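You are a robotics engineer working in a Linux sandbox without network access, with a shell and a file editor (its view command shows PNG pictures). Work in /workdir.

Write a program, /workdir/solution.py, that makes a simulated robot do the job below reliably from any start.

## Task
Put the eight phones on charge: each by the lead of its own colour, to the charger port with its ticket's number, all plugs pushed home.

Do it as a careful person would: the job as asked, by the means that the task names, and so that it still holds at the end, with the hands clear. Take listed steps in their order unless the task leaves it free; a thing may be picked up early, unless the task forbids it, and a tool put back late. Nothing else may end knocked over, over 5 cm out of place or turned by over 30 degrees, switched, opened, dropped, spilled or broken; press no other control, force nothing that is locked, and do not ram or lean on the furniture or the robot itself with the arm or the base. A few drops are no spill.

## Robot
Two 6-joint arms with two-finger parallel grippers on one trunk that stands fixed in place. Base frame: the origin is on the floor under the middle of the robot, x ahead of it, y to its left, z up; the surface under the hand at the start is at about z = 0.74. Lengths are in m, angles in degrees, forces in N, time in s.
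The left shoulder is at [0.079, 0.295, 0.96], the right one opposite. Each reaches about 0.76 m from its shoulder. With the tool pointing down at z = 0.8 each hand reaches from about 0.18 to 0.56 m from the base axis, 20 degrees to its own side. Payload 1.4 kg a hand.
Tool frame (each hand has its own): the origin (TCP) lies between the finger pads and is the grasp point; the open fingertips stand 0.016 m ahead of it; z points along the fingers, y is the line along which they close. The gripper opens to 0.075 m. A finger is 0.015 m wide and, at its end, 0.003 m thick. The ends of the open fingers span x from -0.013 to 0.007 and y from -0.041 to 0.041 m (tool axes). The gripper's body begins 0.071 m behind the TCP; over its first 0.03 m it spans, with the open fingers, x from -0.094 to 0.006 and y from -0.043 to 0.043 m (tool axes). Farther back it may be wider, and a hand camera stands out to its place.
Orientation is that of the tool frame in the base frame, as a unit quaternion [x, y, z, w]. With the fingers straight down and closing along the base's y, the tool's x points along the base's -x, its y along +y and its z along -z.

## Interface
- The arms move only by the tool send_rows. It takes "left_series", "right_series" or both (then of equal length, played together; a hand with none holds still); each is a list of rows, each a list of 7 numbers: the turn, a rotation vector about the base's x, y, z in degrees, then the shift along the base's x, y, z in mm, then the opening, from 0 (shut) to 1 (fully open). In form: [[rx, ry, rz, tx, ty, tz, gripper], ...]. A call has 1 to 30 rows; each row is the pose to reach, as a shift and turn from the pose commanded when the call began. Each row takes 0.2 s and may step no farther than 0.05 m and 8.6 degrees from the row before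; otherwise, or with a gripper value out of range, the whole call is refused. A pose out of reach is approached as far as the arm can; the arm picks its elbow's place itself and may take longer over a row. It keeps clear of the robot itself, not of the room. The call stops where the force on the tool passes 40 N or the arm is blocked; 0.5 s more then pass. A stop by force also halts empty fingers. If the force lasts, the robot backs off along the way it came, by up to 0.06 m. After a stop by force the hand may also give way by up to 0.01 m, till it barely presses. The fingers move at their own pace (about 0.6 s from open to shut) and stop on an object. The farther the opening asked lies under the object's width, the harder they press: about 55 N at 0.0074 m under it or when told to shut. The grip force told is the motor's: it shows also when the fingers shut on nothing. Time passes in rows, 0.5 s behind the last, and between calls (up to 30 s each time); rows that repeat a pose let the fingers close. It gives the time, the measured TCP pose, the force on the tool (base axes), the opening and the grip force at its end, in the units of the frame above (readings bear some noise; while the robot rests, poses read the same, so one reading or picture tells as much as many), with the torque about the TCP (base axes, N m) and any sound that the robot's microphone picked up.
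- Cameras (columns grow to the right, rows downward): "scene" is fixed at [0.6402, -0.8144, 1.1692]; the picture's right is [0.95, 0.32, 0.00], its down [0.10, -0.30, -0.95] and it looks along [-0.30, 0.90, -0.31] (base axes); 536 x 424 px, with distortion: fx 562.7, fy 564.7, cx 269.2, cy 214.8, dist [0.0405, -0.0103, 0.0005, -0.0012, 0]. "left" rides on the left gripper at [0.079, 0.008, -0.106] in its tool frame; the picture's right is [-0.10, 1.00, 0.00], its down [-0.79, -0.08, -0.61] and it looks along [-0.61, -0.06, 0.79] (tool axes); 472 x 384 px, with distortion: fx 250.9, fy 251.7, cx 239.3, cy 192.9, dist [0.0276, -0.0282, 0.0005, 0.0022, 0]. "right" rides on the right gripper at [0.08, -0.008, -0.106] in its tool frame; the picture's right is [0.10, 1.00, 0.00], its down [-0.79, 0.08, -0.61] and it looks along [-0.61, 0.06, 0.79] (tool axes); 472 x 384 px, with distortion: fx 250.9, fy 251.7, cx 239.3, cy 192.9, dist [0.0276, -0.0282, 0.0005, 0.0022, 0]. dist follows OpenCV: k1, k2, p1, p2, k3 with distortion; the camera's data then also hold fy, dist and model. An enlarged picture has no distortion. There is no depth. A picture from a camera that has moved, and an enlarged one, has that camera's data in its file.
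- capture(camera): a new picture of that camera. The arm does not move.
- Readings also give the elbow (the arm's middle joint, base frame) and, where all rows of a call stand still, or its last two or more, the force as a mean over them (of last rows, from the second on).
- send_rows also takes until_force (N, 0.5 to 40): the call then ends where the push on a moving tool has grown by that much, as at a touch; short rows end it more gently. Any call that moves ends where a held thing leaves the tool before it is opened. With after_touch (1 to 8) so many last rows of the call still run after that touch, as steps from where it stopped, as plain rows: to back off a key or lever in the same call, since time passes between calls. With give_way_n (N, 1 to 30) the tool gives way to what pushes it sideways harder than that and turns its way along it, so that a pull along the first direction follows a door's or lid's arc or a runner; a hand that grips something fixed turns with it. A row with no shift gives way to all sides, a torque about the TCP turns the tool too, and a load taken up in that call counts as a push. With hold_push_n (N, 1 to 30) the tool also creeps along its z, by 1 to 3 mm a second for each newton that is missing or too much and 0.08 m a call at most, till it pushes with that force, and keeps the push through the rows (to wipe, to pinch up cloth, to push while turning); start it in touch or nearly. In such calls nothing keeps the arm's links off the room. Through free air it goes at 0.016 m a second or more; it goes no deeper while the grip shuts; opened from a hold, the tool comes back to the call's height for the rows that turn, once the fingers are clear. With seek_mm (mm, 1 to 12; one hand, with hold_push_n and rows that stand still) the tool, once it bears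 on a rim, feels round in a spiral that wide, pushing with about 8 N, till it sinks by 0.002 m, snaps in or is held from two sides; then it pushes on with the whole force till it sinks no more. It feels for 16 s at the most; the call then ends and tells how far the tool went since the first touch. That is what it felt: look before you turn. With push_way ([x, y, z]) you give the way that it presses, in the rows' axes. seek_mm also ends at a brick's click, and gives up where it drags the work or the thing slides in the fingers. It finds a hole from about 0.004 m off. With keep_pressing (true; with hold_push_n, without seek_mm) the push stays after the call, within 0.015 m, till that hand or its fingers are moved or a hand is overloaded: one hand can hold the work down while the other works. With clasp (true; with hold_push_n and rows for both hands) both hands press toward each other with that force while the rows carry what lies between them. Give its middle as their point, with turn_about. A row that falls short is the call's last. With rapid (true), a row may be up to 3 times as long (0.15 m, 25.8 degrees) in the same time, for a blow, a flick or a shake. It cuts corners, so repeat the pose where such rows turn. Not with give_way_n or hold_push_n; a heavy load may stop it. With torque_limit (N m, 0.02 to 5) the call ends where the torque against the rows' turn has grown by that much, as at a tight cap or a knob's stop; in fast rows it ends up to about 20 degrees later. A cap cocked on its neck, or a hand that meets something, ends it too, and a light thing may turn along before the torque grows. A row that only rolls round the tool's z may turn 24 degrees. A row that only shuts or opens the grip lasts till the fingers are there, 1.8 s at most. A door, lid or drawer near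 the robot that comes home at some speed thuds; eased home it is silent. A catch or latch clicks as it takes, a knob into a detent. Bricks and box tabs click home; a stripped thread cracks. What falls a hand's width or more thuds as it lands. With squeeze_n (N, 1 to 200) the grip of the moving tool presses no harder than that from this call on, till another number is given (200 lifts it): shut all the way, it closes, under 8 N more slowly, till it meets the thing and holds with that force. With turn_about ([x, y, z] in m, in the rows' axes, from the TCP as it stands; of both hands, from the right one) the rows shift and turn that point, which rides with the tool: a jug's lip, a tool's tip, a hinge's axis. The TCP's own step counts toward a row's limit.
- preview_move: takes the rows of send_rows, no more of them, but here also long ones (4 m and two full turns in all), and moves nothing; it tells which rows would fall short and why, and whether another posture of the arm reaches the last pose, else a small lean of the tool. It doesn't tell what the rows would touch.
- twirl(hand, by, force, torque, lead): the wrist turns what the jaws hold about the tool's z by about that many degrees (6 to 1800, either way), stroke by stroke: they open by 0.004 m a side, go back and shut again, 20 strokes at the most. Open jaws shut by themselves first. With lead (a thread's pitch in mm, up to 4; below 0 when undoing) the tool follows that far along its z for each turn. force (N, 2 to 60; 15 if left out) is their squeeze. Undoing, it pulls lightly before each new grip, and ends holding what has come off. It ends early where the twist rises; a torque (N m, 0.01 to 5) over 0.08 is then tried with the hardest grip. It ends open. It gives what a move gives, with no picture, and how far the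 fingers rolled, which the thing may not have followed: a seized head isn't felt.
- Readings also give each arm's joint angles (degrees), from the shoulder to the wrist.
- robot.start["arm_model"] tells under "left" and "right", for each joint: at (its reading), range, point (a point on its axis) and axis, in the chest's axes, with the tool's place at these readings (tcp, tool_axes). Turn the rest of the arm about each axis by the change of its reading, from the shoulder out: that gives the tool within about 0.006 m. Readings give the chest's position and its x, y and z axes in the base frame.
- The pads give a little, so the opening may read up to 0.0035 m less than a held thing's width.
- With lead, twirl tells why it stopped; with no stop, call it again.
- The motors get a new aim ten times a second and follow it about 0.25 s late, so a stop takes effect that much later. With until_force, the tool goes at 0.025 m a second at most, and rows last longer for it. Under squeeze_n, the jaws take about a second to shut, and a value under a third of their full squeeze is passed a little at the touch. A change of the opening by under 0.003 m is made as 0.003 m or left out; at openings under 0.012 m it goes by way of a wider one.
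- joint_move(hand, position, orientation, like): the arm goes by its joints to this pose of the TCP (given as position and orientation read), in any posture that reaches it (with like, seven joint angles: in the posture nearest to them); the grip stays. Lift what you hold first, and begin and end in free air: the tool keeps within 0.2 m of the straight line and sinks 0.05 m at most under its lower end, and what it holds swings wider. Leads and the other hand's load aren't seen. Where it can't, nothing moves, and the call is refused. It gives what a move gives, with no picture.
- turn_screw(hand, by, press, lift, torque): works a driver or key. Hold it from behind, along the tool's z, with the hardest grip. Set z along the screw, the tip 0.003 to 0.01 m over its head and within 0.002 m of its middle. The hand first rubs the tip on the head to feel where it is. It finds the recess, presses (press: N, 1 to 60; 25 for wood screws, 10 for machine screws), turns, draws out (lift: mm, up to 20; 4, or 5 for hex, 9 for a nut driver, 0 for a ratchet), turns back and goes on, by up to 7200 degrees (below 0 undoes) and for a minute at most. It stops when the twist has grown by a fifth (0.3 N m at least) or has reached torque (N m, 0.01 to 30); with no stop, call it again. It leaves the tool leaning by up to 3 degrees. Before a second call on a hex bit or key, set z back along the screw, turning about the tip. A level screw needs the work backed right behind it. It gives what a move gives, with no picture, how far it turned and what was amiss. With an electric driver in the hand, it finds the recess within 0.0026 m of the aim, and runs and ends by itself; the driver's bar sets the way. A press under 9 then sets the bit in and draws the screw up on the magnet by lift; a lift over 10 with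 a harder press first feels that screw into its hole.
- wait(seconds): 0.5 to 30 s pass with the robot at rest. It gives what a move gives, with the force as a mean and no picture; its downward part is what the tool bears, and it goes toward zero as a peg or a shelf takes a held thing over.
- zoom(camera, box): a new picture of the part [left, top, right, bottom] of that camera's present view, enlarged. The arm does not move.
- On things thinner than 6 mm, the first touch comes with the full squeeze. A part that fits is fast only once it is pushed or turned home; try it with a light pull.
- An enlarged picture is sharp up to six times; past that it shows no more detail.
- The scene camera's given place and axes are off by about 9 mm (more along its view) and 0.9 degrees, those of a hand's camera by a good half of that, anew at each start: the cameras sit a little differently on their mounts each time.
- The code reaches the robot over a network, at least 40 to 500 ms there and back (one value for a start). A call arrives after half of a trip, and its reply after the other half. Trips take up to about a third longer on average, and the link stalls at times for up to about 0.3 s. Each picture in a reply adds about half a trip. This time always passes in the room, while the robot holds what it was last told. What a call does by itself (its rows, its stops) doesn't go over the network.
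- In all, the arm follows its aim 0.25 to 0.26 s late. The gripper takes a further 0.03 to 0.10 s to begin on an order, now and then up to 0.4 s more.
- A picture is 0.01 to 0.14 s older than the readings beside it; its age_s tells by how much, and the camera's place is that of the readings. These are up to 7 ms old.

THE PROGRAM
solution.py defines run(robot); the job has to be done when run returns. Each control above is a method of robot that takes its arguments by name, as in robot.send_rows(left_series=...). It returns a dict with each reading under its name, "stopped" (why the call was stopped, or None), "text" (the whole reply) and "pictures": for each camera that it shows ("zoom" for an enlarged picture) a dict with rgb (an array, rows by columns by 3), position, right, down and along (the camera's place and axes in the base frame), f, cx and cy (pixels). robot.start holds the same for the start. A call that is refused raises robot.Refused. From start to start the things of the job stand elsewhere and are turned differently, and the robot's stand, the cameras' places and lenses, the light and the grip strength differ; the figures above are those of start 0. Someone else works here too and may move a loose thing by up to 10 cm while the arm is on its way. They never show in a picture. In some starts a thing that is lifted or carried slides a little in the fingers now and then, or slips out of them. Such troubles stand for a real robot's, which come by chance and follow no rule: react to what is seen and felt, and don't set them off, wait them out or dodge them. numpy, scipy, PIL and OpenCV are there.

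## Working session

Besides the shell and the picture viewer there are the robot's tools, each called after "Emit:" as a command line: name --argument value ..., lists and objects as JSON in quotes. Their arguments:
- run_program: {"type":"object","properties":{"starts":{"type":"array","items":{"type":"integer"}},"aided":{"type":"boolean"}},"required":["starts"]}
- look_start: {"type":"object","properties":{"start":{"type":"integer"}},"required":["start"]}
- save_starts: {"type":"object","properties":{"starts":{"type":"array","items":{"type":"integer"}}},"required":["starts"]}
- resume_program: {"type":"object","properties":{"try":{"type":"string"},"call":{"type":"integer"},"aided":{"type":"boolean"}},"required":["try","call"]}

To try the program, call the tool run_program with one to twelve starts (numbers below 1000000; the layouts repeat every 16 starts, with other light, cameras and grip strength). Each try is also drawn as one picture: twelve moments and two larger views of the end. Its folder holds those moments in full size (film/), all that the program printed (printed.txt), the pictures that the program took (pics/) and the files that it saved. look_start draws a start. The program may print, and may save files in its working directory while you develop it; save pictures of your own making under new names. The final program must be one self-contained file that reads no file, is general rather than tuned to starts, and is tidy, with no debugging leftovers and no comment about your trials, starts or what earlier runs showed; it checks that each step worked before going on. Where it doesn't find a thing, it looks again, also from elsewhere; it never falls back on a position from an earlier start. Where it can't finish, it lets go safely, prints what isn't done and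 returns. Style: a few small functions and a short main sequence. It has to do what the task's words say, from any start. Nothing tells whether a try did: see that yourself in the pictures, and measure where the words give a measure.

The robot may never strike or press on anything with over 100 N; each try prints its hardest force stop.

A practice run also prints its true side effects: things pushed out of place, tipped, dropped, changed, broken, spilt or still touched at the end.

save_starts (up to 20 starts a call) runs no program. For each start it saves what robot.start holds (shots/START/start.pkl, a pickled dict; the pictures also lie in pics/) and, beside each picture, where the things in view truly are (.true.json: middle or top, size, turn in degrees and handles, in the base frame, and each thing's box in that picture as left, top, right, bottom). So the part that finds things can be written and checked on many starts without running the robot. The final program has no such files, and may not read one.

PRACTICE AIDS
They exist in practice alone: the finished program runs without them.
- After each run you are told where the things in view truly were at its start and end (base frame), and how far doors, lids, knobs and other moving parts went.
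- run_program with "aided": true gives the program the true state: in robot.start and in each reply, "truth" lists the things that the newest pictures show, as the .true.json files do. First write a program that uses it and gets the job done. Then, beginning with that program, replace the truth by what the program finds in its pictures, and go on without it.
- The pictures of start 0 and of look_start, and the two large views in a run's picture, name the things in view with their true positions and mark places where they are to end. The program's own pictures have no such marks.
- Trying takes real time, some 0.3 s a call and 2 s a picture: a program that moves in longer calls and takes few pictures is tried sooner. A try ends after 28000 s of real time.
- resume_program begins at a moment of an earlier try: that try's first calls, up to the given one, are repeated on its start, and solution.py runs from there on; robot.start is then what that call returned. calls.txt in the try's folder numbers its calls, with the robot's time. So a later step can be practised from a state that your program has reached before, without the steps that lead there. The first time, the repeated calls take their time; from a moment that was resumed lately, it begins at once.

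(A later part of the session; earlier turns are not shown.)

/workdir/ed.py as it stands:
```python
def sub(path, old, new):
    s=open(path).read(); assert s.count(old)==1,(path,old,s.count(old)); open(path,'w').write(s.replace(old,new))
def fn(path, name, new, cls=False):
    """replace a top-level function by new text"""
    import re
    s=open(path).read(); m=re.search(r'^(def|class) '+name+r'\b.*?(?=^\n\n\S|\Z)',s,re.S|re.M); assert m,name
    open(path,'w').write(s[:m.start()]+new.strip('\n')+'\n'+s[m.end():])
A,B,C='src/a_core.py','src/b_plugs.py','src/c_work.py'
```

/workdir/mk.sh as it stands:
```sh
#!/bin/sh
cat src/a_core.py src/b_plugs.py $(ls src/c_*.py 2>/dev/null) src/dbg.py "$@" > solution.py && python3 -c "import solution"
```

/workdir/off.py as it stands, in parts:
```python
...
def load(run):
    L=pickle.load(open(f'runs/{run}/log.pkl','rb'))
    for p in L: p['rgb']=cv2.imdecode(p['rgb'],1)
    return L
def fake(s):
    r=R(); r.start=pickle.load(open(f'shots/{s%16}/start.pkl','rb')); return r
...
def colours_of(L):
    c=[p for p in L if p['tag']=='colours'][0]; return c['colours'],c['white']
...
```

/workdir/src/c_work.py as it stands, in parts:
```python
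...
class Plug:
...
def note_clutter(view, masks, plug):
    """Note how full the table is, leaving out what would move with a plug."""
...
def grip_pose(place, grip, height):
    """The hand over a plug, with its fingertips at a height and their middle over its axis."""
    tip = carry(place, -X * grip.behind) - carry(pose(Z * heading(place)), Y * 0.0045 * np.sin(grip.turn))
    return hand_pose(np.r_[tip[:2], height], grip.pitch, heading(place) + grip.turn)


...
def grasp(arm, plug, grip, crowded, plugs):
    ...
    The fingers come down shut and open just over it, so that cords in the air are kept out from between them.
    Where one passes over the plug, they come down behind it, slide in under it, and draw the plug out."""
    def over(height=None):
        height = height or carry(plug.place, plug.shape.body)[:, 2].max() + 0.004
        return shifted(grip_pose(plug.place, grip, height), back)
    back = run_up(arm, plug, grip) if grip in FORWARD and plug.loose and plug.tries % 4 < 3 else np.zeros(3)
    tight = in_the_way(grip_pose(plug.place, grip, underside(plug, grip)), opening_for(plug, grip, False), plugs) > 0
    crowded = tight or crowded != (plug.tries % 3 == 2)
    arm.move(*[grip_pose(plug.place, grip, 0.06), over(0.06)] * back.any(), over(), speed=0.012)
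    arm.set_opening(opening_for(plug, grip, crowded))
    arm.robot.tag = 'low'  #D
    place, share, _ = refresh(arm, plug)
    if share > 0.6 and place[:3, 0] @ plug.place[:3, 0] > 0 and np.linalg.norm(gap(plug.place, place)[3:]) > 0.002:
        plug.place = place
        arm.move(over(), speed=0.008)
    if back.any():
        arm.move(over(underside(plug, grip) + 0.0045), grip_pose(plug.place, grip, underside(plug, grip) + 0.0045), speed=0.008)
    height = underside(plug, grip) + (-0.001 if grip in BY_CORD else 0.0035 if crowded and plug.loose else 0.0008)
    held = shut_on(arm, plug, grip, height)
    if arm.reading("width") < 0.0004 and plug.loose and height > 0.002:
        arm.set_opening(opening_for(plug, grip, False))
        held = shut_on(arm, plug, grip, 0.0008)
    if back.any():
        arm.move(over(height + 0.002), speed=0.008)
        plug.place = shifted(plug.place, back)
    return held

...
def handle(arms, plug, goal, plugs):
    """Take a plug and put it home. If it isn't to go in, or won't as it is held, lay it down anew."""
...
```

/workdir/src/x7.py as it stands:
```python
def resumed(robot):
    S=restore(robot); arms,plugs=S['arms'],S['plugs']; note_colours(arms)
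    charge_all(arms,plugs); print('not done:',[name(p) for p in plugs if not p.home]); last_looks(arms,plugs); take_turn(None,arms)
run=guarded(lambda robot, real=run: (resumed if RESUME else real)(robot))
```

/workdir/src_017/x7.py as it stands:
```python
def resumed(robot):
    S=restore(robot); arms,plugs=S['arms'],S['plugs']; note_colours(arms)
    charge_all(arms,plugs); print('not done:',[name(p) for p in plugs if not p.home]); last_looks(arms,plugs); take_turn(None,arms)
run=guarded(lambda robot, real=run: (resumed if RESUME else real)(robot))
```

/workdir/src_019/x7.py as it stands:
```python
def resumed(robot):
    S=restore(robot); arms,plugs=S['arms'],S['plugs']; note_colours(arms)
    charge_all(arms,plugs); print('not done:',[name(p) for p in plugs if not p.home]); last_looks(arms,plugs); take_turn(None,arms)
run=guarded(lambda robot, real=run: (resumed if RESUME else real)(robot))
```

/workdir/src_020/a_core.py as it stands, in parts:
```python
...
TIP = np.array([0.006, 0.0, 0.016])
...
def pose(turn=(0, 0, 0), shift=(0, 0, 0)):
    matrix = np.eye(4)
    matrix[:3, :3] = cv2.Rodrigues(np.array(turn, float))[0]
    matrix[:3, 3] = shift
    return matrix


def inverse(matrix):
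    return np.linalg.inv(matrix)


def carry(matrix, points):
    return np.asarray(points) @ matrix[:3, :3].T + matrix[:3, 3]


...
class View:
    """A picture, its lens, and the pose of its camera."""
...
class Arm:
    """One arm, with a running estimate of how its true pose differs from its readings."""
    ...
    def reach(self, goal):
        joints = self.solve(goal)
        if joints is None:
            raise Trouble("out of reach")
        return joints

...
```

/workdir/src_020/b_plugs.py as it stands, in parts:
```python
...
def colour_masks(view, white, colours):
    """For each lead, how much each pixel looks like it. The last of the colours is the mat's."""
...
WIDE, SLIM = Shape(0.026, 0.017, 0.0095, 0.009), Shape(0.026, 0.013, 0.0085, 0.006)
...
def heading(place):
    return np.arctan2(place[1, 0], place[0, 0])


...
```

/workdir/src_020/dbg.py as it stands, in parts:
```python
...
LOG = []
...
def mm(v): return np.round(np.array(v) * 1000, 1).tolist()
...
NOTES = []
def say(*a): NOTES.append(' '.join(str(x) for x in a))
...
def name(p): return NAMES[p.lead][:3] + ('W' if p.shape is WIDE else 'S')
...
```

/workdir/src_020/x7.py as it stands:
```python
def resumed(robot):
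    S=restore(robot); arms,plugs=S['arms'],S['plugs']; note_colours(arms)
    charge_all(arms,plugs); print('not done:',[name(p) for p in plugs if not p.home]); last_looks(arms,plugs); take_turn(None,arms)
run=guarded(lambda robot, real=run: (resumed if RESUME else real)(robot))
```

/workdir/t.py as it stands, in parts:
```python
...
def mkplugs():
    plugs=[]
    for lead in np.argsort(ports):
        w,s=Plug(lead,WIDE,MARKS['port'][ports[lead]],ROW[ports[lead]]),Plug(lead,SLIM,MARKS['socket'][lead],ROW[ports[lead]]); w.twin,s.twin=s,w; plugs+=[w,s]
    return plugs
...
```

Emit:
run_program --starts '[73,71,58,64,72,65,67,70]'

```text
start 73: the program ran to its end; ended at 78 s after 52 calls; force stops 0; side effects: none; picture: runs/020_start73/film.png
truly, at the start (base frame, m): red charging lead middle [0.238, 0.357, 0.742]; red wide plug middle [0.323, 0.377, 0.745], turned -90.0 degrees; red slim plug middle [0.321, 0.337, 0.744], turned -90.0 degrees; yellow charging lead middle [0.325, 0.249, 0.742]; yellow wide plug middle [0.41, 0.231, 0.745], turned -115.0 degrees; yellow slim plug middle [0.392, 0.195, 0.744], turned -115.0 degrees; blue charging lead middle [0.3, 0.506, 0.742]; blue wide plug middle [0.384, 0.485, 0.745], turned -117.0 degrees; blue slim plug middle [0.365, 0.45, 0.744], turned -117.0 degrees; white charging lead middle [0.34, 0.055, 0.742]; white wide plug middle [0.426, 0.07, 0.745], turned -93.0 degrees; white slim plug middle [0.423, 0.03, 0.744], turned -93.0 degrees; green charging lead middle [0.355, 0.337, 0.742]; green wide plug middle [0.423, 0.385, 0.745], turned -107.0 degrees; green slim plug middle [0.41, 0.347, 0.744], turned -107.0 degrees; pink charging lead middle [0.265, 0.117, 0.742]
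truly, at the end (base frame, m): red charging lead middle [0.238, 0.357, 0.742]; red wide plug middle [0.323, 0.377, 0.745], turned -90.0 degrees; red slim plug middle [0.321, 0.337, 0.744], turned -90.0 degrees; yellow charging lead middle [0.325, 0.249, 0.742]; yellow wide plug middle [0.41, 0.231, 0.745], turned -115.0 degrees; yellow slim plug middle [0.392, 0.195, 0.744], turned -115.0 degrees; blue charging lead middle [0.3, 0.506, 0.742]; blue wide plug middle [0.384, 0.485, 0.745], turned -117.0 degrees; blue slim plug middle [0.365, 0.45, 0.744], turned -117.0 degrees; white charging lead middle [0.34, 0.055, 0.742]; white wide plug middle [0.426, 0.07, 0.745], turned -93.0 degrees; white slim plug middle [0.423, 0.03, 0.744], turned -93.0 degrees; green charging lead middle [0.355, 0.337, 0.742]; green wide plug middle [0.423, 0.385, 0.745], turned -107.0 degrees; green slim plug middle [0.41, 0.347, 0.744], turned -107.0 degrees; pink charging lead middle [0.265, 0.117, 0.742]
EXC TypeError("can't multiply sequence by non-int of type 'numpy.bool'")

start 71: the program ran to its end; ended at 94 s after 50 calls; force stops 0; side effects: none; picture: runs/020_start71/film.png
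truly, at the start (base frame, m): red charging lead middle [0.311, 0.274, 0.742]; red wide plug middle [0.392, 0.307, 0.745], turned -81.0 degrees; red slim plug middle [0.397, 0.267, 0.744], turned -81.0 degrees; yellow charging lead middle [0.324, 0.091, 0.742]; yellow wide plug middle [0.399, 0.136, 0.745], turned -72.0 degrees; yellow slim plug middle [0.41, 0.098, 0.744], turned -72.0 degrees; blue charging lead middle [0.319, 0.412, 0.742]; blue wide plug middle [0.403, 0.392, 0.745], turned -117.0 degrees; blue slim plug middle [0.384, 0.357, 0.744], turned -117.0 degrees; white charging lead middle [0.262, -0.024, 0.744]; white wide plug middle [0.344, -0.029, 0.745], turned -109.0 degrees; white slim plug middle [0.341, -0.067, 0.744], turned -107.0 degrees; green charging lead middle [0.243, 0.194, 0.742]; green wide plug middle [0.33, 0.198, 0.745], turned -100.0 degrees; green slim plug middle [0.322, 0.159, 0.744], turned -100.0 degrees; pink charging lead middle [0.259, 0.03, 0.744]
truly, at the end (base frame, m): red charging lead middle [0.311, 0.274, 0.742]; red wide plug middle [0.392, 0.307, 0.745], turned -81.0 degrees; red slim plug middle [0.397, 0.267, 0.744], turned -81.0 degrees; yellow charging lead middle [0.324, 0.091, 0.742]; yellow wide plug middle [0.399, 0.136, 0.745], turned -72.0 degrees; yellow slim plug middle [0.41, 0.098, 0.744], turned -72.0 degrees; blue charging lead middle [0.319, 0.412, 0.742]; blue wide plug middle [0.403, 0.392, 0.745], turned -117.0 degrees; blue slim plug middle [0.384, 0.357, 0.744], turned -117.0 degrees; white charging lead middle [0.262, -0.024, 0.744]; white wide plug middle [0.344, -0.029, 0.745], turned -109.0 degrees; white slim plug middle [0.341, -0.067, 0.744], turned -107.0 degrees; green charging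 lead middle [0.243, 0.194, 0.742]; green wide plug middle [0.33, 0.198, 0.745], turned -100.0 degrees; green slim plug middle [0.322, 0.159, 0.744], turned -100.0 degrees; pink charging lead middle [0.259, 0.03, 0.744]
EXC TypeError("can't multiply sequence by non-int of type 'numpy.bool'")

start 58: the program ran to its end; ended at 71 s after 50 calls; force stops 0; side effects: none; picture: runs/020_start58/film.png
truly, at the start (base frame, m): red charging lead middle [0.347, 0.297, 0.742]; red wide plug middle [0.434, 0.3, 0.745], turned -101.0 degrees; red slim plug middle [0.425, 0.261, 0.744], turned -101.0 degrees; yellow charging lead middle [0.308, 0.107, 0.742]; yellow wide plug middle [0.392, 0.13, 0.745], turned -89.0 degrees; yellow slim plug middle [0.392, 0.089, 0.744], turned -89.0 degrees; blue charging lead middle [0.299, 0.405, 0.742]; blue wide plug middle [0.383, 0.384, 0.745], turned -118.0 degrees; blue slim plug middle [0.363, 0.349, 0.744], turned -118.0 degrees; white charging lead middle [0.34, -0.063, 0.742]; white wide plug middle [0.419, -0.026, 0.745], turned -78.0 degrees; white slim plug middle [0.426, -0.066, 0.744], turned -78.0 degrees; green charging lead middle [0.339, 0.224, 0.742]; green wide plug middle [0.426, 0.215, 0.745], turned -109.0 degrees; green slim plug middle [0.412, 0.177, 0.744], turned -109.0 degrees; pink charging lead middle [0.357, 0.021, 0.742]
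truly, at the end (base frame, m): red charging lead middle [0.347, 0.297, 0.742]; red wide plug middle [0.434, 0.3, 0.745], turned -101.0 degrees; red slim plug middle [0.425, 0.261, 0.744], turned -101.0 degrees; yellow charging lead middle [0.308, 0.107, 0.742]; yellow wide plug middle [0.392, 0.13, 0.745], turned -89.0 degrees; yellow slim plug middle [0.392, 0.089, 0.744], turned -89.0 degrees; blue charging lead middle [0.299, 0.405, 0.742]; blue wide plug middle [0.383, 0.384, 0.745], turned -118.0 degrees; blue slim plug middle [0.363, 0.349, 0.744], turned -118.0 degrees; white charging lead middle [0.34, -0.063, 0.742]; white wide plug middle [0.419, -0.026, 0.745], turned -78.0 degrees; white slim plug middle [0.426, -0.066, 0.744], turned -78.0 degrees; green charging lead middle [0.339, 0.224, 0.742]; green wide plug middle [0.426, 0.215, 0.745], turned -109.0 degrees; green slim plug middle [0.412, 0.177, 0.744], turned -109.0 degrees; pink charging lead middle [0.357, 0.021, 0.742]
EXC TypeError("can't multiply sequence by non-int of type 'numpy.bool'")

start 64: the program ran to its end; ended at 77 s after 50 calls; force stops 0; side effects: none; picture: runs/020_start64/film.png
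truly, at the start (base frame, m): red charging lead middle [0.295, 0.291, 0.743]; red wide plug middle [0.373, 0.329, 0.745], turned -76.0 degrees; red slim plug middle [0.381, 0.29, 0.745], turned -77.0 degrees; yellow charging lead middle [0.359, 0.176, 0.742]; yellow wide plug middle [0.446, 0.183, 0.745], turned -99.0 degrees; yellow slim plug middle [0.439, 0.144, 0.744], turned -99.0 degrees; blue charging lead middle [0.274, 0.461, 0.742]; blue wide plug middle [0.358, 0.437, 0.745], turned -120.0 degrees; blue slim plug middle [0.337, 0.403, 0.744], turned -119.0 degrees; white charging lead middle [0.343, 0.011, 0.742]; white wide plug middle [0.429, 0.022, 0.745], turned -96.0 degrees; white slim plug middle [0.424, -0.017, 0.744], turned -96.0 degrees; green charging lead middle [0.379, 0.292, 0.742]; green wide plug middle [0.465, 0.305, 0.745], turned -95.0 degrees; green slim plug middle [0.461, 0.265, 0.744], turned -95.0 degrees; pink charging lead middle [0.376, 0.092, 0.742]
truly, at the end (base frame, m): red charging lead middle [0.295, 0.291, 0.743]; red wide plug middle [0.373, 0.329, 0.745], turned -76.0 degrees; red slim plug middle [0.381, 0.29, 0.745], turned -77.0 degrees; yellow charging lead middle [0.359, 0.176, 0.742]; yellow wide plug middle [0.446, 0.183, 0.745], turned -99.0 degrees; yellow slim plug middle [0.439, 0.144, 0.744], turned -99.0 degrees; blue charging lead middle [0.274, 0.461, 0.742]; blue wide plug middle [0.358, 0.437, 0.745], turned -120.0 degrees; blue slim plug middle [0.337, 0.403, 0.744], turned -119.0 degrees; white charging lead middle [0.343, 0.011, 0.742]; white wide plug middle [0.429, 0.022, 0.745], turned -96.0 degrees; white slim plug middle [0.424, -0.017, 0.744], turned -96.0 degrees; green charging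 lead middle [0.379, 0.292, 0.742]; green wide plug middle [0.465, 0.305, 0.745], turned -95.0 degrees; green slim plug middle [0.461, 0.265, 0.744], turned -95.0 degrees; pink charging lead middle [0.376, 0.092, 0.742]
EXC TypeError("can't multiply sequence by non-int of type 'numpy.bool'")

start 72: the program ran to its end; ended at 69 s after 50 calls; force stops 0; side effects: none; picture: runs/020_start72/film.png
truly, at the start (base frame, m): red charging lead middle [0.257, 0.302, 0.742]; red wide plug middle [0.344, 0.308, 0.745], turned -99.0 degrees; red slim plug middle [0.336, 0.269, 0.744], turned -99.0 degrees; yellow charging lead middle [0.301, 0.188, 0.745]; yellow wide plug middle [0.39, 0.159, 0.745], turned -123.0 degrees; yellow slim plug middle [0.335, 0.104, 0.744], turned -141.0 degrees; blue charging lead middle [0.34, 0.348, 0.742]; blue wide plug middle [0.409, 0.399, 0.745], turned -64.0 degrees; blue slim plug middle [0.426, 0.362, 0.744], turned -64.0 degrees; white charging lead middle [0.26, -0.028, 0.742]; white wide plug middle [0.347, -0.018, 0.745], turned -97.0 degrees; white slim plug middle [0.341, -0.058, 0.744], turned -97.0 degrees; green charging lead middle [0.304, 0.218, 0.742]; green wide plug middle [0.389, 0.235, 0.745], turned -90.0 degrees; green slim plug middle [0.387, 0.196, 0.744], turned -92.0 degrees; pink charging lead middle [0.336, 0.014, 0.742]
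truly, at the end (base frame, m): red charging lead middle [0.257, 0.302, 0.742]; red wide plug middle [0.344, 0.308, 0.745], turned -99.0 degrees; red slim plug middle [0.336, 0.269, 0.744], turned -99.0 degrees; yellow charging lead middle [0.301, 0.188, 0.745]; yellow wide plug middle [0.39, 0.159, 0.745], turned -123.0 degrees; yellow slim plug middle [0.335, 0.104, 0.744], turned -141.0 degrees; blue charging lead middle [0.34, 0.348, 0.742]; blue wide plug middle [0.409, 0.399, 0.745], turned -64.0 degrees; blue slim plug middle [0.426, 0.362, 0.744], turned -64.0 degrees; white charging lead middle [0.26, -0.028, 0.742]; white wide plug middle [0.347, -0.018, 0.745], turned -97.0 degrees; white slim plug middle [0.341, -0.058, 0.744], turned -97.0 degrees; green charging lead middle [0.304, 0.218, 0.742]; green wide plug middle [0.389, 0.235, 0.745], turned -90.0 degrees; green slim plug middle [0.387, 0.196, 0.744], turned -92.0 degrees; pink charging lead middle [0.336, 0.014, 0.742]
EXC TypeError("can't multiply sequence by non-int of type 'numpy.bool'")

start 65: the program ran to its end; ended at 78 s after 50 calls; force stops 0; side effects: none; picture: runs/020_start65/film.png
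truly, at the start (base frame, m): red charging lead middle [0.339, 0.297, 0.742]; red wide plug middle [0.426, 0.306, 0.745], turned -97.0 degrees; red slim plug middle [0.42, 0.266, 0.744], turned -97.0 degrees; yellow charging lead middle [0.378, 0.129, 0.742]; yellow wide plug middle [0.466, 0.129, 0.745], turned -103.0 degrees; yellow slim plug middle [0.455, 0.09, 0.744], turned -103.0 degrees; blue charging lead middle [0.298, 0.31, 0.744]; blue wide plug middle [0.353, 0.372, 0.745], turned -60.0 degrees; blue slim plug middle [0.38, 0.343, 0.745], turned -56.0 degrees; white charging lead middle [0.324, -0.046, 0.742]; white wide plug middle [0.409, -0.026, 0.745], turned -90.0 degrees; white slim plug middle [0.408, -0.066, 0.744], turned -90.0 degrees; green charging lead middle [0.295, 0.15, 0.743]; green wide plug middle [0.382, 0.161, 0.745], turned -96.0 degrees; green slim plug middle [0.376, 0.121, 0.745], turned -95.0 degrees; pink charging lead middle [0.376, 0.01, 0.742]
truly, at the end (base frame, m): red charging lead middle [0.339, 0.297, 0.742]; red wide plug middle [0.426, 0.306, 0.745], turned -97.0 degrees; red slim plug middle [0.42, 0.266, 0.744], turned -97.0 degrees; yellow charging lead middle [0.378, 0.129, 0.742]; yellow wide plug middle [0.466, 0.129, 0.745], turned -103.0 degrees; yellow slim plug middle [0.455, 0.09, 0.744], turned -103.0 degrees; blue charging lead middle [0.298, 0.31, 0.744]; blue wide plug middle [0.353, 0.372, 0.745], turned -60.0 degrees; blue slim plug middle [0.38, 0.343, 0.745], turned -56.0 degrees; white charging lead middle [0.324, -0.046, 0.742]; white wide plug middle [0.409, -0.026, 0.745], turned -90.0 degrees; white slim plug middle [0.408, -0.066, 0.744], turned -90.0 degrees; green charging lead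 middle [0.295, 0.15, 0.743]; green wide plug middle [0.382, 0.161, 0.745], turned -96.0 degrees; green slim plug middle [0.376, 0.121, 0.745], turned -95.0 degrees; pink charging lead middle [0.376, 0.01, 0.742]
EXC TypeError("can't multiply sequence by non-int of type 'numpy.bool'")

start 67: the program ran to its end; ended at 74 s after 50 calls; force stops 0; side effects: none; picture: runs/020_start67/film.png
truly, at the start (base frame, m): red charging lead middle [0.287, 0.333, 0.743]; red wide plug middle [0.371, 0.359, 0.745], turned -86.0 degrees; red slim plug middle [0.372, 0.319, 0.745], turned -86.0 degrees; yellow charging lead middle [0.366, 0.184, 0.742]; yellow wide plug middle [0.453, 0.191, 0.745], turned -99.0 degrees; yellow slim plug middle [0.446, 0.152, 0.744], turned -99.0 degrees; blue charging lead middle [0.302, 0.434, 0.742]; blue wide plug middle [0.389, 0.44, 0.745], turned -99.0 degrees; blue slim plug middle [0.381, 0.401, 0.744], turned -99.0 degrees; white charging lead middle [0.296, 0.024, 0.742]; white wide plug middle [0.382, 0.042, 0.745], turned -92.0 degrees; white slim plug middle [0.38, 0.002, 0.744], turned -92.0 degrees; green charging lead middle [0.381, 0.316, 0.742]; green wide plug middle [0.466, 0.336, 0.745], turned -90.0 degrees; green slim plug middle [0.465, 0.296, 0.744], turned -90.0 degrees; pink charging lead middle [0.388, 0.063, 0.742]
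truly, at the end (base frame, m): red charging lead middle [0.287, 0.333, 0.743]; red wide plug middle [0.371, 0.359, 0.745], turned -86.0 degrees; red slim plug middle [0.372, 0.319, 0.745], turned -86.0 degrees; yellow charging lead middle [0.366, 0.184, 0.742]; yellow wide plug middle [0.453, 0.191, 0.745], turned -99.0 degrees; yellow slim plug middle [0.446, 0.152, 0.744], turned -99.0 degrees; blue charging lead middle [0.302, 0.434, 0.742]; blue wide plug middle [0.389, 0.44, 0.745], turned -99.0 degrees; blue slim plug middle [0.381, 0.401, 0.744], turned -99.0 degrees; white charging lead middle [0.296, 0.024, 0.742]; white wide plug middle [0.382, 0.042, 0.745], turned -92.0 degrees; white slim plug middle [0.38, 0.002, 0.744], turned -92.0 degrees; green charging lead middle [0.381, 0.316, 0.742]; green wide plug middle [0.466, 0.336, 0.745], turned -90.0 degrees; green slim plug middle [0.465, 0.296, 0.744], turned -90.0 degrees; pink charging lead middle [0.388, 0.063, 0.742]
EXC TypeError("can't multiply sequence by non-int of type 'numpy.bool'")

start 70: the program ran to its end; ended at 81 s after 50 calls; force stops 0; side effects: none; picture: runs/020_start70/film.png
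truly, at the start (base frame, m): red charging lead middle [0.34, 0.235, 0.742]; red wide plug middle [0.398, 0.3, 0.745], turned -54.0 degrees; red slim plug middle [0.42, 0.265, 0.744], turned -56.0 degrees; yellow charging lead middle [0.366, 0.126, 0.742]; yellow wide plug middle [0.452, 0.138, 0.745], turned -95.0 degrees; yellow slim plug middle [0.447, 0.098, 0.744], turned -95.0 degrees; blue charging lead middle [0.382, 0.391, 0.742]; blue wide plug middle [0.468, 0.397, 0.745], turned -99.0 degrees; blue slim plug middle [0.461, 0.357, 0.744], turned -99.0 degrees; white charging lead middle [0.287, -0.047, 0.742]; white wide plug middle [0.372, -0.026, 0.745], turned -89.0 degrees; white slim plug middle [0.371, -0.066, 0.744], turned -89.0 degrees; green charging lead middle [0.331, 0.203, 0.744]; green wide plug middle [0.421, 0.212, 0.745], turned -93.0 degrees; green slim plug middle [0.409, 0.173, 0.744], turned -94.0 degrees; pink charging lead middle [0.336, 0.018, 0.742]
truly, at the end (base frame, m): red charging lead middle [0.34, 0.235, 0.742]; red wide plug middle [0.398, 0.3, 0.745], turned -54.0 degrees; red slim plug middle [0.42, 0.265, 0.744], turned -56.0 degrees; yellow charging lead middle [0.366, 0.126, 0.742]; yellow wide plug middle [0.452, 0.138, 0.745], turned -95.0 degrees; yellow slim plug middle [0.447, 0.098, 0.744], turned -95.0 degrees; blue charging lead middle [0.382, 0.391, 0.742]; blue wide plug middle [0.468, 0.397, 0.745], turned -99.0 degrees; blue slim plug middle [0.461, 0.357, 0.744], turned -99.0 degrees; white charging lead middle [0.287, -0.047, 0.742]; white wide plug middle [0.372, -0.026, 0.745], turned -89.0 degrees; white slim plug middle [0.371, -0.066, 0.744], turned -89.0 degrees; green charging lead middle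 [0.331, 0.203, 0.744]; green wide plug middle [0.421, 0.212, 0.745], turned -93.0 degrees; green slim plug middle [0.409, 0.173, 0.744], turned -94.0 degrees; pink charging lead middle [0.336, 0.018, 0.742]
EXC TypeError("can't multiply sequence by non-int of type 'numpy.bool'")
```

```bash
cd /workdir; python3 - <<'EOF'
from ed import *
sub(C,"    arm.move(*[grip_pose(plug.place, grip, 0.06), over(0.06)] * back.any(), over(), speed=0.012)\n",
"    if back.any():\n        arm.move(grip_pose(plug.place, grip, 0.06), over(0.06), speed=0.02, rest=0)\n    arm.move(over(), speed=0.012)\n")
EOF
cat > t11.py <<'EOF'
# exercise handle() on logged pictures with a mock arm
from off import *
from t import mkplugs
import off
r=sys.argv[1]; L=load(r); C,W=colours_of(L); rb=fake(int(r[9:])); rb.t=0; arms=[Arm(rb,s) for s in ('left','right')]; plugs=mkplugs()
for a in arms:
    a.state=[p for p in L if p['side']==a.side][-1]['state']; a.white=W[a.side]; a.colours=C
LOG.append({})
path=[]
def move(self,*goals,speed=0,rest=0):
    for g in goals: self.joints=self.reach(g); path.append(mm(carry(inverse(pose(Z*heading(cur.place),P0[:3,3]*[1,1,0]))@g,TIP)))
Arm.move=move; Arm.set_opening=lambda s,w:setattr(s,'opening',w); Arm.let_go=lambda s:None
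Arm.reading=lambda s,n: np.array(cur.shape.width-0.0013)
off.see_held=lambda a,p,g:g
def push(a,p,h,s): p.home=True; return True
off.push=push
survs={}; done=0
for p in L:
    if p['tag']=='table' and 'lead' in p: survs[p['lead'],p['wide']]=p
    if p['tag']=='hover' and not p.get('box'): cap=p
    if p['tag']=='hover' and p.get('box') and 'lead' in p and (p['lead'],p['wide']) in survs:
        s=survs[p['lead'],p['wide']]; vs=View(s,s['place']); ms=colour_masks(vs,W[s['side']],C)
        cur=[q for q in plugs if q.lead==p['lead'] and (q.shape is WIDE)==p['wide']][0]
        for q in plugs: q.home=False
        P0=cur.place=p['plug']; cur.from_above=(vs,ms); note_clutter(vs,ms,cur)
        def look(a): a.view=View(cap,p['place']); return a.view
        Arm.look=look; off.see_closely=lambda a,pl,near,yaws,earlier=():(near,0.9,None,False)
        NOTES.clear(); path.clear()
        try: handle(arms,cur,cur,plugs)
        except Trouble as e: say('T',e)
        N=[n for n in NOTES if n.split()[0] in('crossed','putdown','T') or (n.split()[0]=='grip' and n.split()[2:]!=['30','0','0.019'])]
        if N: print(p['n'],name(cur),N, [[round(v[0]),round(v[2])] for v in path[:12]] if 'crossed' in N[0] and done<1 else ''); done+='crossed' in N[0]
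EOF
python3 t11.py 019_start55; python3 t11.py 019_start42
```

```text
452 redS ['  crossed 18.5 24.4 223 40.0 True'] [[-19, 100], [-19, 30], [-19, 60], [-59, 60], [-59, 12], [-59, 4], [-19, 4], [-19, 1], [-59, 3], [-71, 11], [-71, 84], [-46, 84]]
525 yelW [' grip left 30 180 0.008', ' putdown [0.0, 0.0, 75.0] [-56.6, 202.6, 4.8] 0'] 
541 yelW [' grip left 10 18 0.018', ' putdown [0.0, 0.0, -90.0] [-60.0, 157.0, 4.8] 0'] 
546 yelW [' grip left 10 18 0.018', ' putdown [0.0, 0.0, -90.0] [-60.0, 157.0, 4.8] 0'] 
562 yelW [' grip left 10 18 0.018', ' putdown [0.0, 0.0, -90.0] [-60.0, 167.0, 4.8] 0'] 
578 yelW [' grip left 10 18 0.018'] 
594 yelW [' grip left 10 18 0.018'] 
610 yelW [' grip left 10 18 0.018', ' putdown [0.0, 0.0, -90.0] [-60.0, 137.0, 4.8] 0'] 
627 yelW [' grip left 10 0 0.018'] 
659 bluS ['  crossed 33.7 21.2 59 37.1 True'] 
724 greS [' grip left 20 0 0.018', ' putdown [0.0, 0.0, 75.0] [-66.6, 122.6, 4.2] 0'] 
745 pinS ['  crossed 13.4 20.3 541 31.9 True'] 
837 greS [' grip left 20 0 0.018', ' putdown [0.0, 0.0, 60.0] [-53.5, 111.3, 4.2] 0'] 
842 greS [' grip left 20 0 0.018', ' putdown [0.0, 0.0, 60.0] [-53.5, 111.3, 4.2] 0'] 
236 purS ['  crossed 29.5 22.0 2 27.7 True'] [[-19, 100], [-19, 30], [-19, 60], [-47, 60], [-47, 13], [-47, 4], [-19, 4], [-19, 1], [-47, 3], [-59, 11], [-59, 84], [35, 84]]
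283 oraW [' grip right 10 -33 0.018', ' putdown [0.0, 0.0, 90.0] [-60.0, -247.0, 4.8] 0'] 
573 redS ['  crossed 43.2 25.1 39 47.7 True'] 
```

```bash
cd /workdir; ./mk.sh src/x7.py; rm -rf src_020; cp -r src src_021
```

```text
(no output)
```

Emit:
run_program --starts '[73,71,58,64,72,65,67,70]'

```text
start 73: the program ran to its end; ended at 941 s after 684 calls; force stops 1, the hardest at 50 N; side effects: none; picture: runs/021_start73/film.png
truly, at the start (base frame, m): red charging lead middle [0.238, 0.357, 0.742]; red wide plug middle [0.323, 0.377, 0.745], turned -90.0 degrees; red slim plug middle [0.321, 0.337, 0.744], turned -90.0 degrees; yellow charging lead middle [0.325, 0.249, 0.742]; yellow wide plug middle [0.41, 0.231, 0.745], turned -115.0 degrees; yellow slim plug middle [0.392, 0.195, 0.744], turned -115.0 degrees; blue charging lead middle [0.3, 0.506, 0.742]; blue wide plug middle [0.384, 0.485, 0.745], turned -117.0 degrees; blue slim plug middle [0.365, 0.45, 0.744], turned -117.0 degrees; white charging lead middle [0.34, 0.055, 0.742]; white wide plug middle [0.426, 0.07, 0.745], turned -93.0 degrees; white slim plug middle [0.423, 0.03, 0.744], turned -93.0 degrees; green charging lead middle [0.355, 0.337, 0.742]; green wide plug middle [0.423, 0.385, 0.745], turned -107.0 degrees; green slim plug middle [0.41, 0.347, 0.744], turned -107.0 degrees; pink charging lead middle [0.265, 0.117, 0.742]
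truly, at the end (base frame, m): red charging lead middle [0.422, 0.45, 0.768]; red wide plug middle [0.454, 0.393, 0.76], turned -88.0 degrees; red slim plug middle [0.497, 0.448, 0.798], turned -90.0 degrees; yellow charging lead middle [0.406, 0.36, 0.772]; yellow wide plug middle [0.453, 0.312, 0.76], turned -91.0 degrees; yellow slim plug middle [0.497, 0.366, 0.798], turned -90.0 degrees; blue charging lead middle [0.414, 0.374, 0.777]; blue wide plug middle [0.454, 0.476, 0.76], turned -90.0 degrees; blue slim plug middle [0.497, 0.284, 0.798], turned -90.0 degrees; white charging lead middle [0.411, 0.144, 0.772]; white wide plug middle [0.454, 0.066, 0.76], turned -90.0 degrees; white slim plug middle [0.497, 0.202, 0.797], turned -90.0 degrees; green charging lead middle [0.445, 0.151, 0.768]; green wide plug middle [0.454, 0.23, 0.76], turned -90.0 degrees; green slim plug middle [0.497, 0.121, 0.798], turned -90.0 degrees; pink charging lead middle [0.4, 0.082, 0.766]
tries 3 moves 0

start 71: the program ran to its end; ended at 1496 s after 838 calls; force stops 1, the hardest at 42 N; side effects: none; picture: runs/021_start71/film.png
truly, at the start (base frame, m): red charging lead middle [0.311, 0.274, 0.742]; red wide plug middle [0.392, 0.307, 0.745], turned -81.0 degrees; red slim plug middle [0.397, 0.267, 0.744], turned -81.0 degrees; yellow charging lead middle [0.324, 0.091, 0.742]; yellow wide plug middle [0.399, 0.136, 0.745], turned -72.0 degrees; yellow slim plug middle [0.41, 0.098, 0.744], turned -72.0 degrees; blue charging lead middle [0.319, 0.412, 0.742]; blue wide plug middle [0.403, 0.392, 0.745], turned -117.0 degrees; blue slim plug middle [0.384, 0.357, 0.744], turned -117.0 degrees; white charging lead middle [0.262,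 -0.024, 0.744]; white wide plug middle [0.344, -0.029, 0.745], turned -109.0 degrees; white slim plug middle [0.341, -0.067, 0.744], turned -107.0 degrees; green charging lead middle [0.243, 0.194, 0.742]; green wide plug middle [0.33, 0.198, 0.745], turned -100.0 degrees; green slim plug middle [0.322, 0.159, 0.744], turned -100.0 degrees; pink charging lead middle [0.259, 0.03, 0.744]
truly, at the end (base frame, m): red charging lead middle [0.414, 0.339, 0.765]; red wide plug middle [0.454, 0.294, 0.76], turned -89.0 degrees; red slim plug middle [0.497, 0.348, 0.798], turned -90.0 degrees; yellow charging lead middle [0.407, 0.261, 0.774]; yellow wide plug middle [0.454, 0.212, 0.76], turned -90.0 degrees; yellow slim plug middle [0.497, 0.266, 0.798], turned -90.0 degrees; blue charging lead middle [0.413, 0.276, 0.778]; blue wide plug middle [0.454, 0.376, 0.76], turned -89.0 degrees; blue slim plug middle [0.497, 0.184, 0.798], turned -90.0 degrees; white charging lead middle [0.413, 0.042, 0.772]; white wide plug middle [0.454, -0.034, 0.76], turned -90.0 degrees; white slim plug middle [0.497, 0.102, 0.798], turned -90.0 degrees; green charging lead middle [0.418, 0.066, 0.781]; green wide plug middle [0.454, 0.13, 0.76], turned -90.0 degrees; green slim plug middle [0.497, 0.021, 0.798], turned -91.0 degrees; pink charging lead middle [0.403, -0.022, 0.762]
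tries 4 moves 0

start 58: the program ran to its end; ended at 795 s after 592 calls; force stops 0; side effects: none; picture: runs/021_start58/film.png
truly, at the start (base frame, m): red charging lead middle [0.347, 0.297, 0.742]; red wide plug middle [0.434, 0.3, 0.745], turned -101.0 degrees; red slim plug middle [0.425, 0.261, 0.744], turned -101.0 degrees; yellow charging lead middle [0.308, 0.107, 0.742]; yellow wide plug middle [0.392, 0.13, 0.745], turned -89.0 degrees; yellow slim plug middle [0.392, 0.089, 0.744], turned -89.0 degrees; blue charging lead middle [0.299, 0.405, 0.742]; blue wide plug middle [0.383, 0.384, 0.745], turned -118.0 degrees; blue slim plug middle [0.363, 0.349, 0.744], turned -118.0 degrees; white charging lead middle [0.34, -0.063, 0.742]; white wide plug middle [0.419, -0.026, 0.745], turned -78.0 degrees; white slim plug middle [0.426, -0.066, 0.744], turned -78.0 degrees; green charging lead middle [0.339, 0.224, 0.742]; green wide plug middle [0.426, 0.215, 0.745], turned -109.0 degrees; green slim plug middle [0.412, 0.177, 0.744], turned -109.0 degrees; pink charging lead middle [0.357, 0.021, 0.742]
truly, at the end (base frame, m): red charging lead middle [0.455, 0.343, 0.78]; red wide plug middle [0.504, 0.294, 0.76], turned -91.0 degrees; red slim plug middle [0.547, 0.348, 0.798], turned -90.0 degrees; yellow charging lead middle [0.471, 0.263, 0.765]; yellow wide plug middle [0.504, 0.212, 0.76], turned -89.0 degrees; yellow slim plug middle [0.547, 0.266, 0.798], turned -90.0 degrees; blue charging lead middle [0.465, 0.273, 0.772]; blue wide plug middle [0.504, 0.376, 0.76], turned -90.0 degrees; blue slim plug middle [0.547, 0.184, 0.798], turned -90.0 degrees; white charging lead middle [0.461, 0.044, 0.773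]; white wide plug middle [0.504, -0.034, 0.76], turned -90.0 degrees; white slim plug middle [0.547, 0.102, 0.798], turned -90.0 degrees; green charging lead middle [0.471, 0.064, 0.772]; green wide plug middle [0.504, 0.13, 0.76], turned -90.0 degrees; green slim plug middle [0.547, 0.02, 0.797], turned -91.0 degrees; pink charging lead middle [0.45, -0.02, 0.771]
tries 0 moves 0

start 64: the program ran to its end; ended at 1330 s after 896 calls; force stops 0; side effects: none; picture: runs/021_start64/film.png
truly, at the start (base frame, m): red charging lead middle [0.295, 0.291, 0.743]; red wide plug middle [0.373, 0.329, 0.745], turned -76.0 degrees; red slim plug middle [0.381, 0.29, 0.745], turned -77.0 degrees; yellow charging lead middle [0.359, 0.176, 0.742]; yellow wide plug middle [0.446, 0.183, 0.745], turned -99.0 degrees; yellow slim plug middle [0.439, 0.144, 0.744], turned -99.0 degrees; blue charging lead middle [0.274, 0.461, 0.742]; blue wide plug middle [0.358, 0.437, 0.745], turned -120.0 degrees; blue slim plug middle [0.337, 0.403, 0.744], turned -119.0 degrees; white charging lead middle [0.343, 0.011, 0.742]; white wide plug middle [0.429, 0.022, 0.745], turned -96.0 degrees; white slim plug middle [0.424, -0.017, 0.744], turned -96.0 degrees; green charging lead middle [0.379, 0.292, 0.742]; green wide plug middle [0.465, 0.305, 0.745], turned -95.0 degrees; green slim plug middle [0.461, 0.265, 0.744], turned -95.0 degrees; pink charging lead middle [0.376, 0.092, 0.742]
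truly, at the end (base frame, m): red charging lead middle [0.455, 0.392, 0.782]; red wide plug middle [0.504, 0.344, 0.761], turned -90.0 degrees; red slim plug middle [0.547, 0.398, 0.798], turned -90.0 degrees; yellow charging lead middle [0.503, 0.249, 0.78]; yellow wide plug middle [0.458, 0.243, 0.75], turned -172.0 degrees; yellow slim plug middle [0.547, 0.317, 0.797], turned -91.0 degrees; blue charging lead middle [0.465, 0.322, 0.769]; blue wide plug middle [0.504, 0.426, 0.76], turned -89.0 degrees; blue slim plug middle [0.547, 0.234, 0.797], turned -90.0 degrees; white charging lead middle [0.462, 0.094, 0.771]; white wide plug middle [0.504, 0.016, 0.76], turned -90.0 degrees; white slim plug middle [0.547, 0.152, 0.797], turned -90.0 degrees; green charging lead middle [0.469, 0.111, 0.769]; green wide plug middle [0.503, 0.179, 0.759], turned -85.0 degrees; green slim plug middle [0.547, 0.07, 0.798], turned -90.0 degrees; pink charging lead middle [0.45, 0.03, 0.771]
Not done: the charger end of the lead for phone 2 from the left isn't home.
tries 16 moves 0

start 72: the program ran to its end; ended at 821 s after 623 calls; force stops 0; side effects: none; picture: runs/021_start72/film.png
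truly, at the start (base frame, m): red charging lead middle [0.257, 0.302, 0.742]; red wide plug middle [0.344, 0.308, 0.745], turned -99.0 degrees; red slim plug middle [0.336, 0.269, 0.744], turned -99.0 degrees; yellow charging lead middle [0.301, 0.188, 0.745]; yellow wide plug middle [0.39, 0.159, 0.745], turned -123.0 degrees; yellow slim plug middle [0.335, 0.104, 0.744], turned -141.0 degrees; blue charging lead middle [0.34, 0.348, 0.742]; blue wide plug middle [0.409, 0.399, 0.745], turned -64.0 degrees; blue slim plug middle [0.426, 0.362, 0.744], turned -64.0 degrees; white charging lead middle [0.26, -0.028, 0.742]; white wide plug middle [0.347, -0.018, 0.745], turned -97.0 degrees; white slim plug middle [0.341, -0.058, 0.744], turned -97.0 degrees; green charging lead middle [0.304, 0.218, 0.742]; green wide plug middle [0.389, 0.235, 0.745], turned -90.0 degrees; green slim plug middle [0.387, 0.196, 0.744], turned -92.0 degrees; pink charging lead middle [0.336, 0.014, 0.742]
truly, at the end (base frame, m): red charging lead middle [0.419, 0.344, 0.769]; red wide plug middle [0.453, 0.293, 0.76], turned -84.0 degrees; red slim plug middle [0.497, 0.348, 0.798], turned -90.0 degrees; yellow charging lead middle [0.406, 0.261, 0.78]; yellow wide plug middle [0.454, 0.212, 0.76], turned -90.0 degrees; yellow slim plug middle [0.497, 0.266, 0.798], turned -90.0 degrees; blue charging lead middle [0.415, 0.274, 0.772]; blue wide plug middle [0.454, 0.376, 0.76], turned -90.0 degrees; blue slim plug middle [0.497, 0.184, 0.798], turned -90.0 degrees; white charging lead middle [0.417, 0.042, 0.767]; white wide plug middle [0.455, -0.034, 0.76], turned -90.0 degrees; white slim plug middle [0.497, 0.102, 0.797], turned -90.0 degrees; green charging lead middle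 [0.419, 0.063, 0.777]; green wide plug middle [0.454, 0.13, 0.76], turned -89.0 degrees; green slim plug middle [0.497, 0.02, 0.798], turned -90.0 degrees; pink charging lead middle [0.399, -0.018, 0.772]
tries 0 moves 0

start 65: the program ran to its end; ended at 2267 s after 1555 calls; force stops 0; side effects: none; picture: runs/021_start65/film.png
truly, at the start (base frame, m): red charging lead middle [0.339, 0.297, 0.742]; red wide plug middle [0.426, 0.306, 0.745], turned -97.0 degrees; red slim plug middle [0.42, 0.266, 0.744], turned -97.0 degrees; yellow charging lead middle [0.378, 0.129, 0.742]; yellow wide plug middle [0.466, 0.129, 0.745], turned -103.0 degrees; yellow slim plug middle [0.455, 0.09, 0.744], turned -103.0 degrees; blue charging lead middle [0.298, 0.31, 0.744]; blue wide plug middle [0.353, 0.372, 0.745], turned -60.0 degrees; blue slim plug middle [0.38, 0.343, 0.745], turned -56.0 degrees; white charging lead middle [0.324, -0.046, 0.742]; white wide plug middle [0.409, -0.026, 0.745], turned -90.0 degrees; white slim plug middle [0.408, -0.066, 0.744], turned -90.0 degrees; green charging lead middle [0.295, 0.15, 0.743]; green wide plug middle [0.382, 0.161, 0.745], turned -96.0 degrees; green slim plug middle [0.376, 0.121, 0.745], turned -95.0 degrees; pink charging lead middle [0.376, 0.01, 0.742]
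truly, at the end (base frame, m): red charging lead middle [0.526, 0.251, 0.794]; red wide plug middle [0.562, 0.192, 0.778], turned -53.0 degrees; red slim plug middle [0.547, 0.348, 0.798], turned -89.0 degrees; yellow charging lead middle [0.457, 0.246, 0.762]; yellow wide plug middle [0.504, 0.212, 0.76], turned -90.0 degrees; yellow slim plug middle [0.547, 0.266, 0.797], turned -90.0 degrees; blue charging lead middle [0.429, 0.278, 0.755]; blue wide plug middle [0.504, 0.376, 0.76], turned -89.0 degrees; blue slim plug middle [0.421, 0.208, 0.744], turned 178.0 degrees; white charging lead middle [0.464, 0.043, 0.769]; white wide plug middle [0.504, -0.034, 0.76], turned -90.0 degrees; white slim plug middle [0.547, 0.102, 0.798], turned -90.0 degrees; green charging lead middle [0.468, 0.067, 0.78]; green wide plug middle [0.504, 0.13, 0.76], turned -90.0 degrees; green slim plug middle [0.547, 0.02, 0.797], turned -90.0 degrees; pink charging lead middle [0.45, -0.02, 0.771]
Not done: the phone end of the lead for phone 3 from the left isn't home.
Not done: the charger end of the lead for phone 1 from the left isn't home.
tries 36 moves 0

start 67: the program ran to its end; ended at 915 s after 654 calls; force stops 0; side effects: none; picture: runs/021_start67/film.png
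truly, at the start (base frame, m): red charging lead middle [0.287, 0.333, 0.743]; red wide plug middle [0.371, 0.359, 0.745], turned -86.0 degrees; red slim plug middle [0.372, 0.319, 0.745], turned -86.0 degrees; yellow charging lead middle [0.366, 0.184, 0.742]; yellow wide plug middle [0.453, 0.191, 0.745], turned -99.0 degrees; yellow slim plug middle [0.446, 0.152, 0.744], turned -99.0 degrees; blue charging lead middle [0.302, 0.434, 0.742]; blue wide plug middle [0.389, 0.44, 0.745], turned -99.0 degrees; blue slim plug middle [0.381, 0.401, 0.744], turned -99.0 degrees; white charging lead middle [0.296, 0.024, 0.742]; white wide plug middle [0.382, 0.042, 0.745], turned -92.0 degrees; white slim plug middle [0.38, 0.002, 0.744], turned -92.0 degrees; green charging lead middle [0.381, 0.316, 0.742]; green wide plug middle [0.466, 0.336, 0.745], turned -90.0 degrees; green slim plug middle [0.465, 0.296, 0.744], turned -90.0 degrees; pink charging lead middle [0.388, 0.063, 0.742]
truly, at the end (base frame, m): red charging lead middle [0.458, 0.395, 0.774]; red wide plug middle [0.504, 0.344, 0.76], turned -90.0 degrees; red slim plug middle [0.547, 0.398, 0.797], turned -90.0 degrees; yellow charging lead middle [0.456, 0.31, 0.78]; yellow wide plug middle [0.504, 0.262, 0.76], turned -90.0 degrees; yellow slim plug middle [0.547, 0.316, 0.798], turned -90.0 degrees; blue charging lead middle [0.464, 0.323, 0.772]; blue wide plug middle [0.504, 0.425, 0.76], turned -89.0 degrees; blue slim plug middle [0.547, 0.234, 0.798], turned -90.0 degrees; white charging lead middle [0.461, 0.094, 0.773]; white wide plug middle [0.504, 0.016, 0.76], turned -90.0 degrees; white slim plug middle [0.547, 0.152, 0.797], turned -90.0 degrees; green charging lead middle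 [0.47, 0.113, 0.772]; green wide plug middle [0.504, 0.18, 0.76], turned -90.0 degrees; green slim plug middle [0.547, 0.07, 0.797], turned -90.0 degrees; pink charging lead middle [0.451, 0.039, 0.773]
tries 1 moves 0

start 70: the program ran to its end; ended at 918 s after 601 calls; force stops 0; side effects: none; picture: runs/021_start70/film.png
truly, at the start (base frame, m): red charging lead middle [0.34, 0.235, 0.742]; red wide plug middle [0.398, 0.3, 0.745], turned -54.0 degrees; red slim plug middle [0.42, 0.265, 0.744], turned -56.0 degrees; yellow charging lead middle [0.366, 0.126, 0.742]; yellow wide plug middle [0.452, 0.138, 0.745], turned -95.0 degrees; yellow slim plug middle [0.447, 0.098, 0.744], turned -95.0 degrees; blue charging lead middle [0.382, 0.391, 0.742]; blue wide plug middle [0.468, 0.397, 0.745], turned -99.0 degrees; blue slim plug middle [0.461, 0.357, 0.744], turned -99.0 degrees; white charging lead middle [0.287, -0.047, 0.742]; white wide plug middle [0.372, -0.026, 0.745], turned -89.0 degrees; white slim plug middle [0.371, -0.066, 0.744], turned -89.0 degrees; green charging lead middle [0.331, 0.203, 0.744]; green wide plug middle [0.421, 0.212, 0.745], turned -93.0 degrees; green slim plug middle [0.409, 0.173, 0.744], turned -94.0 degrees; pink charging lead middle [0.336, 0.018, 0.742]
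truly, at the end (base frame, m): red charging lead middle [0.47, 0.346, 0.767]; red wide plug middle [0.504, 0.294, 0.76], turned -90.0 degrees; red slim plug middle [0.547, 0.348, 0.798], turned -90.0 degrees; yellow charging lead middle [0.478, 0.269, 0.765]; yellow wide plug middle [0.504, 0.212, 0.76], turned -90.0 degrees; yellow slim plug middle [0.547, 0.266, 0.798], turned -90.0 degrees; blue charging lead middle [0.465, 0.273, 0.771]; blue wide plug middle [0.504, 0.376, 0.76], turned -90.0 degrees; blue slim plug middle [0.547, 0.184, 0.797], turned -90.0 degrees; white charging lead middle [0.462, 0.044, 0.772]; white wide plug middle [0.504, -0.034, 0.76], turned -90.0 degrees; white slim plug middle [0.547, 0.102, 0.798], turned -90.0 degrees; green charging lead middle [0.47, 0.064, 0.772]; green wide plug middle [0.504, 0.13, 0.76], turned -90.0 degrees; green slim plug middle [0.547, 0.02, 0.797], turned -90.0 degrees; pink charging lead middle [0.45, -0.02, 0.771]
tries 0 moves 0
```

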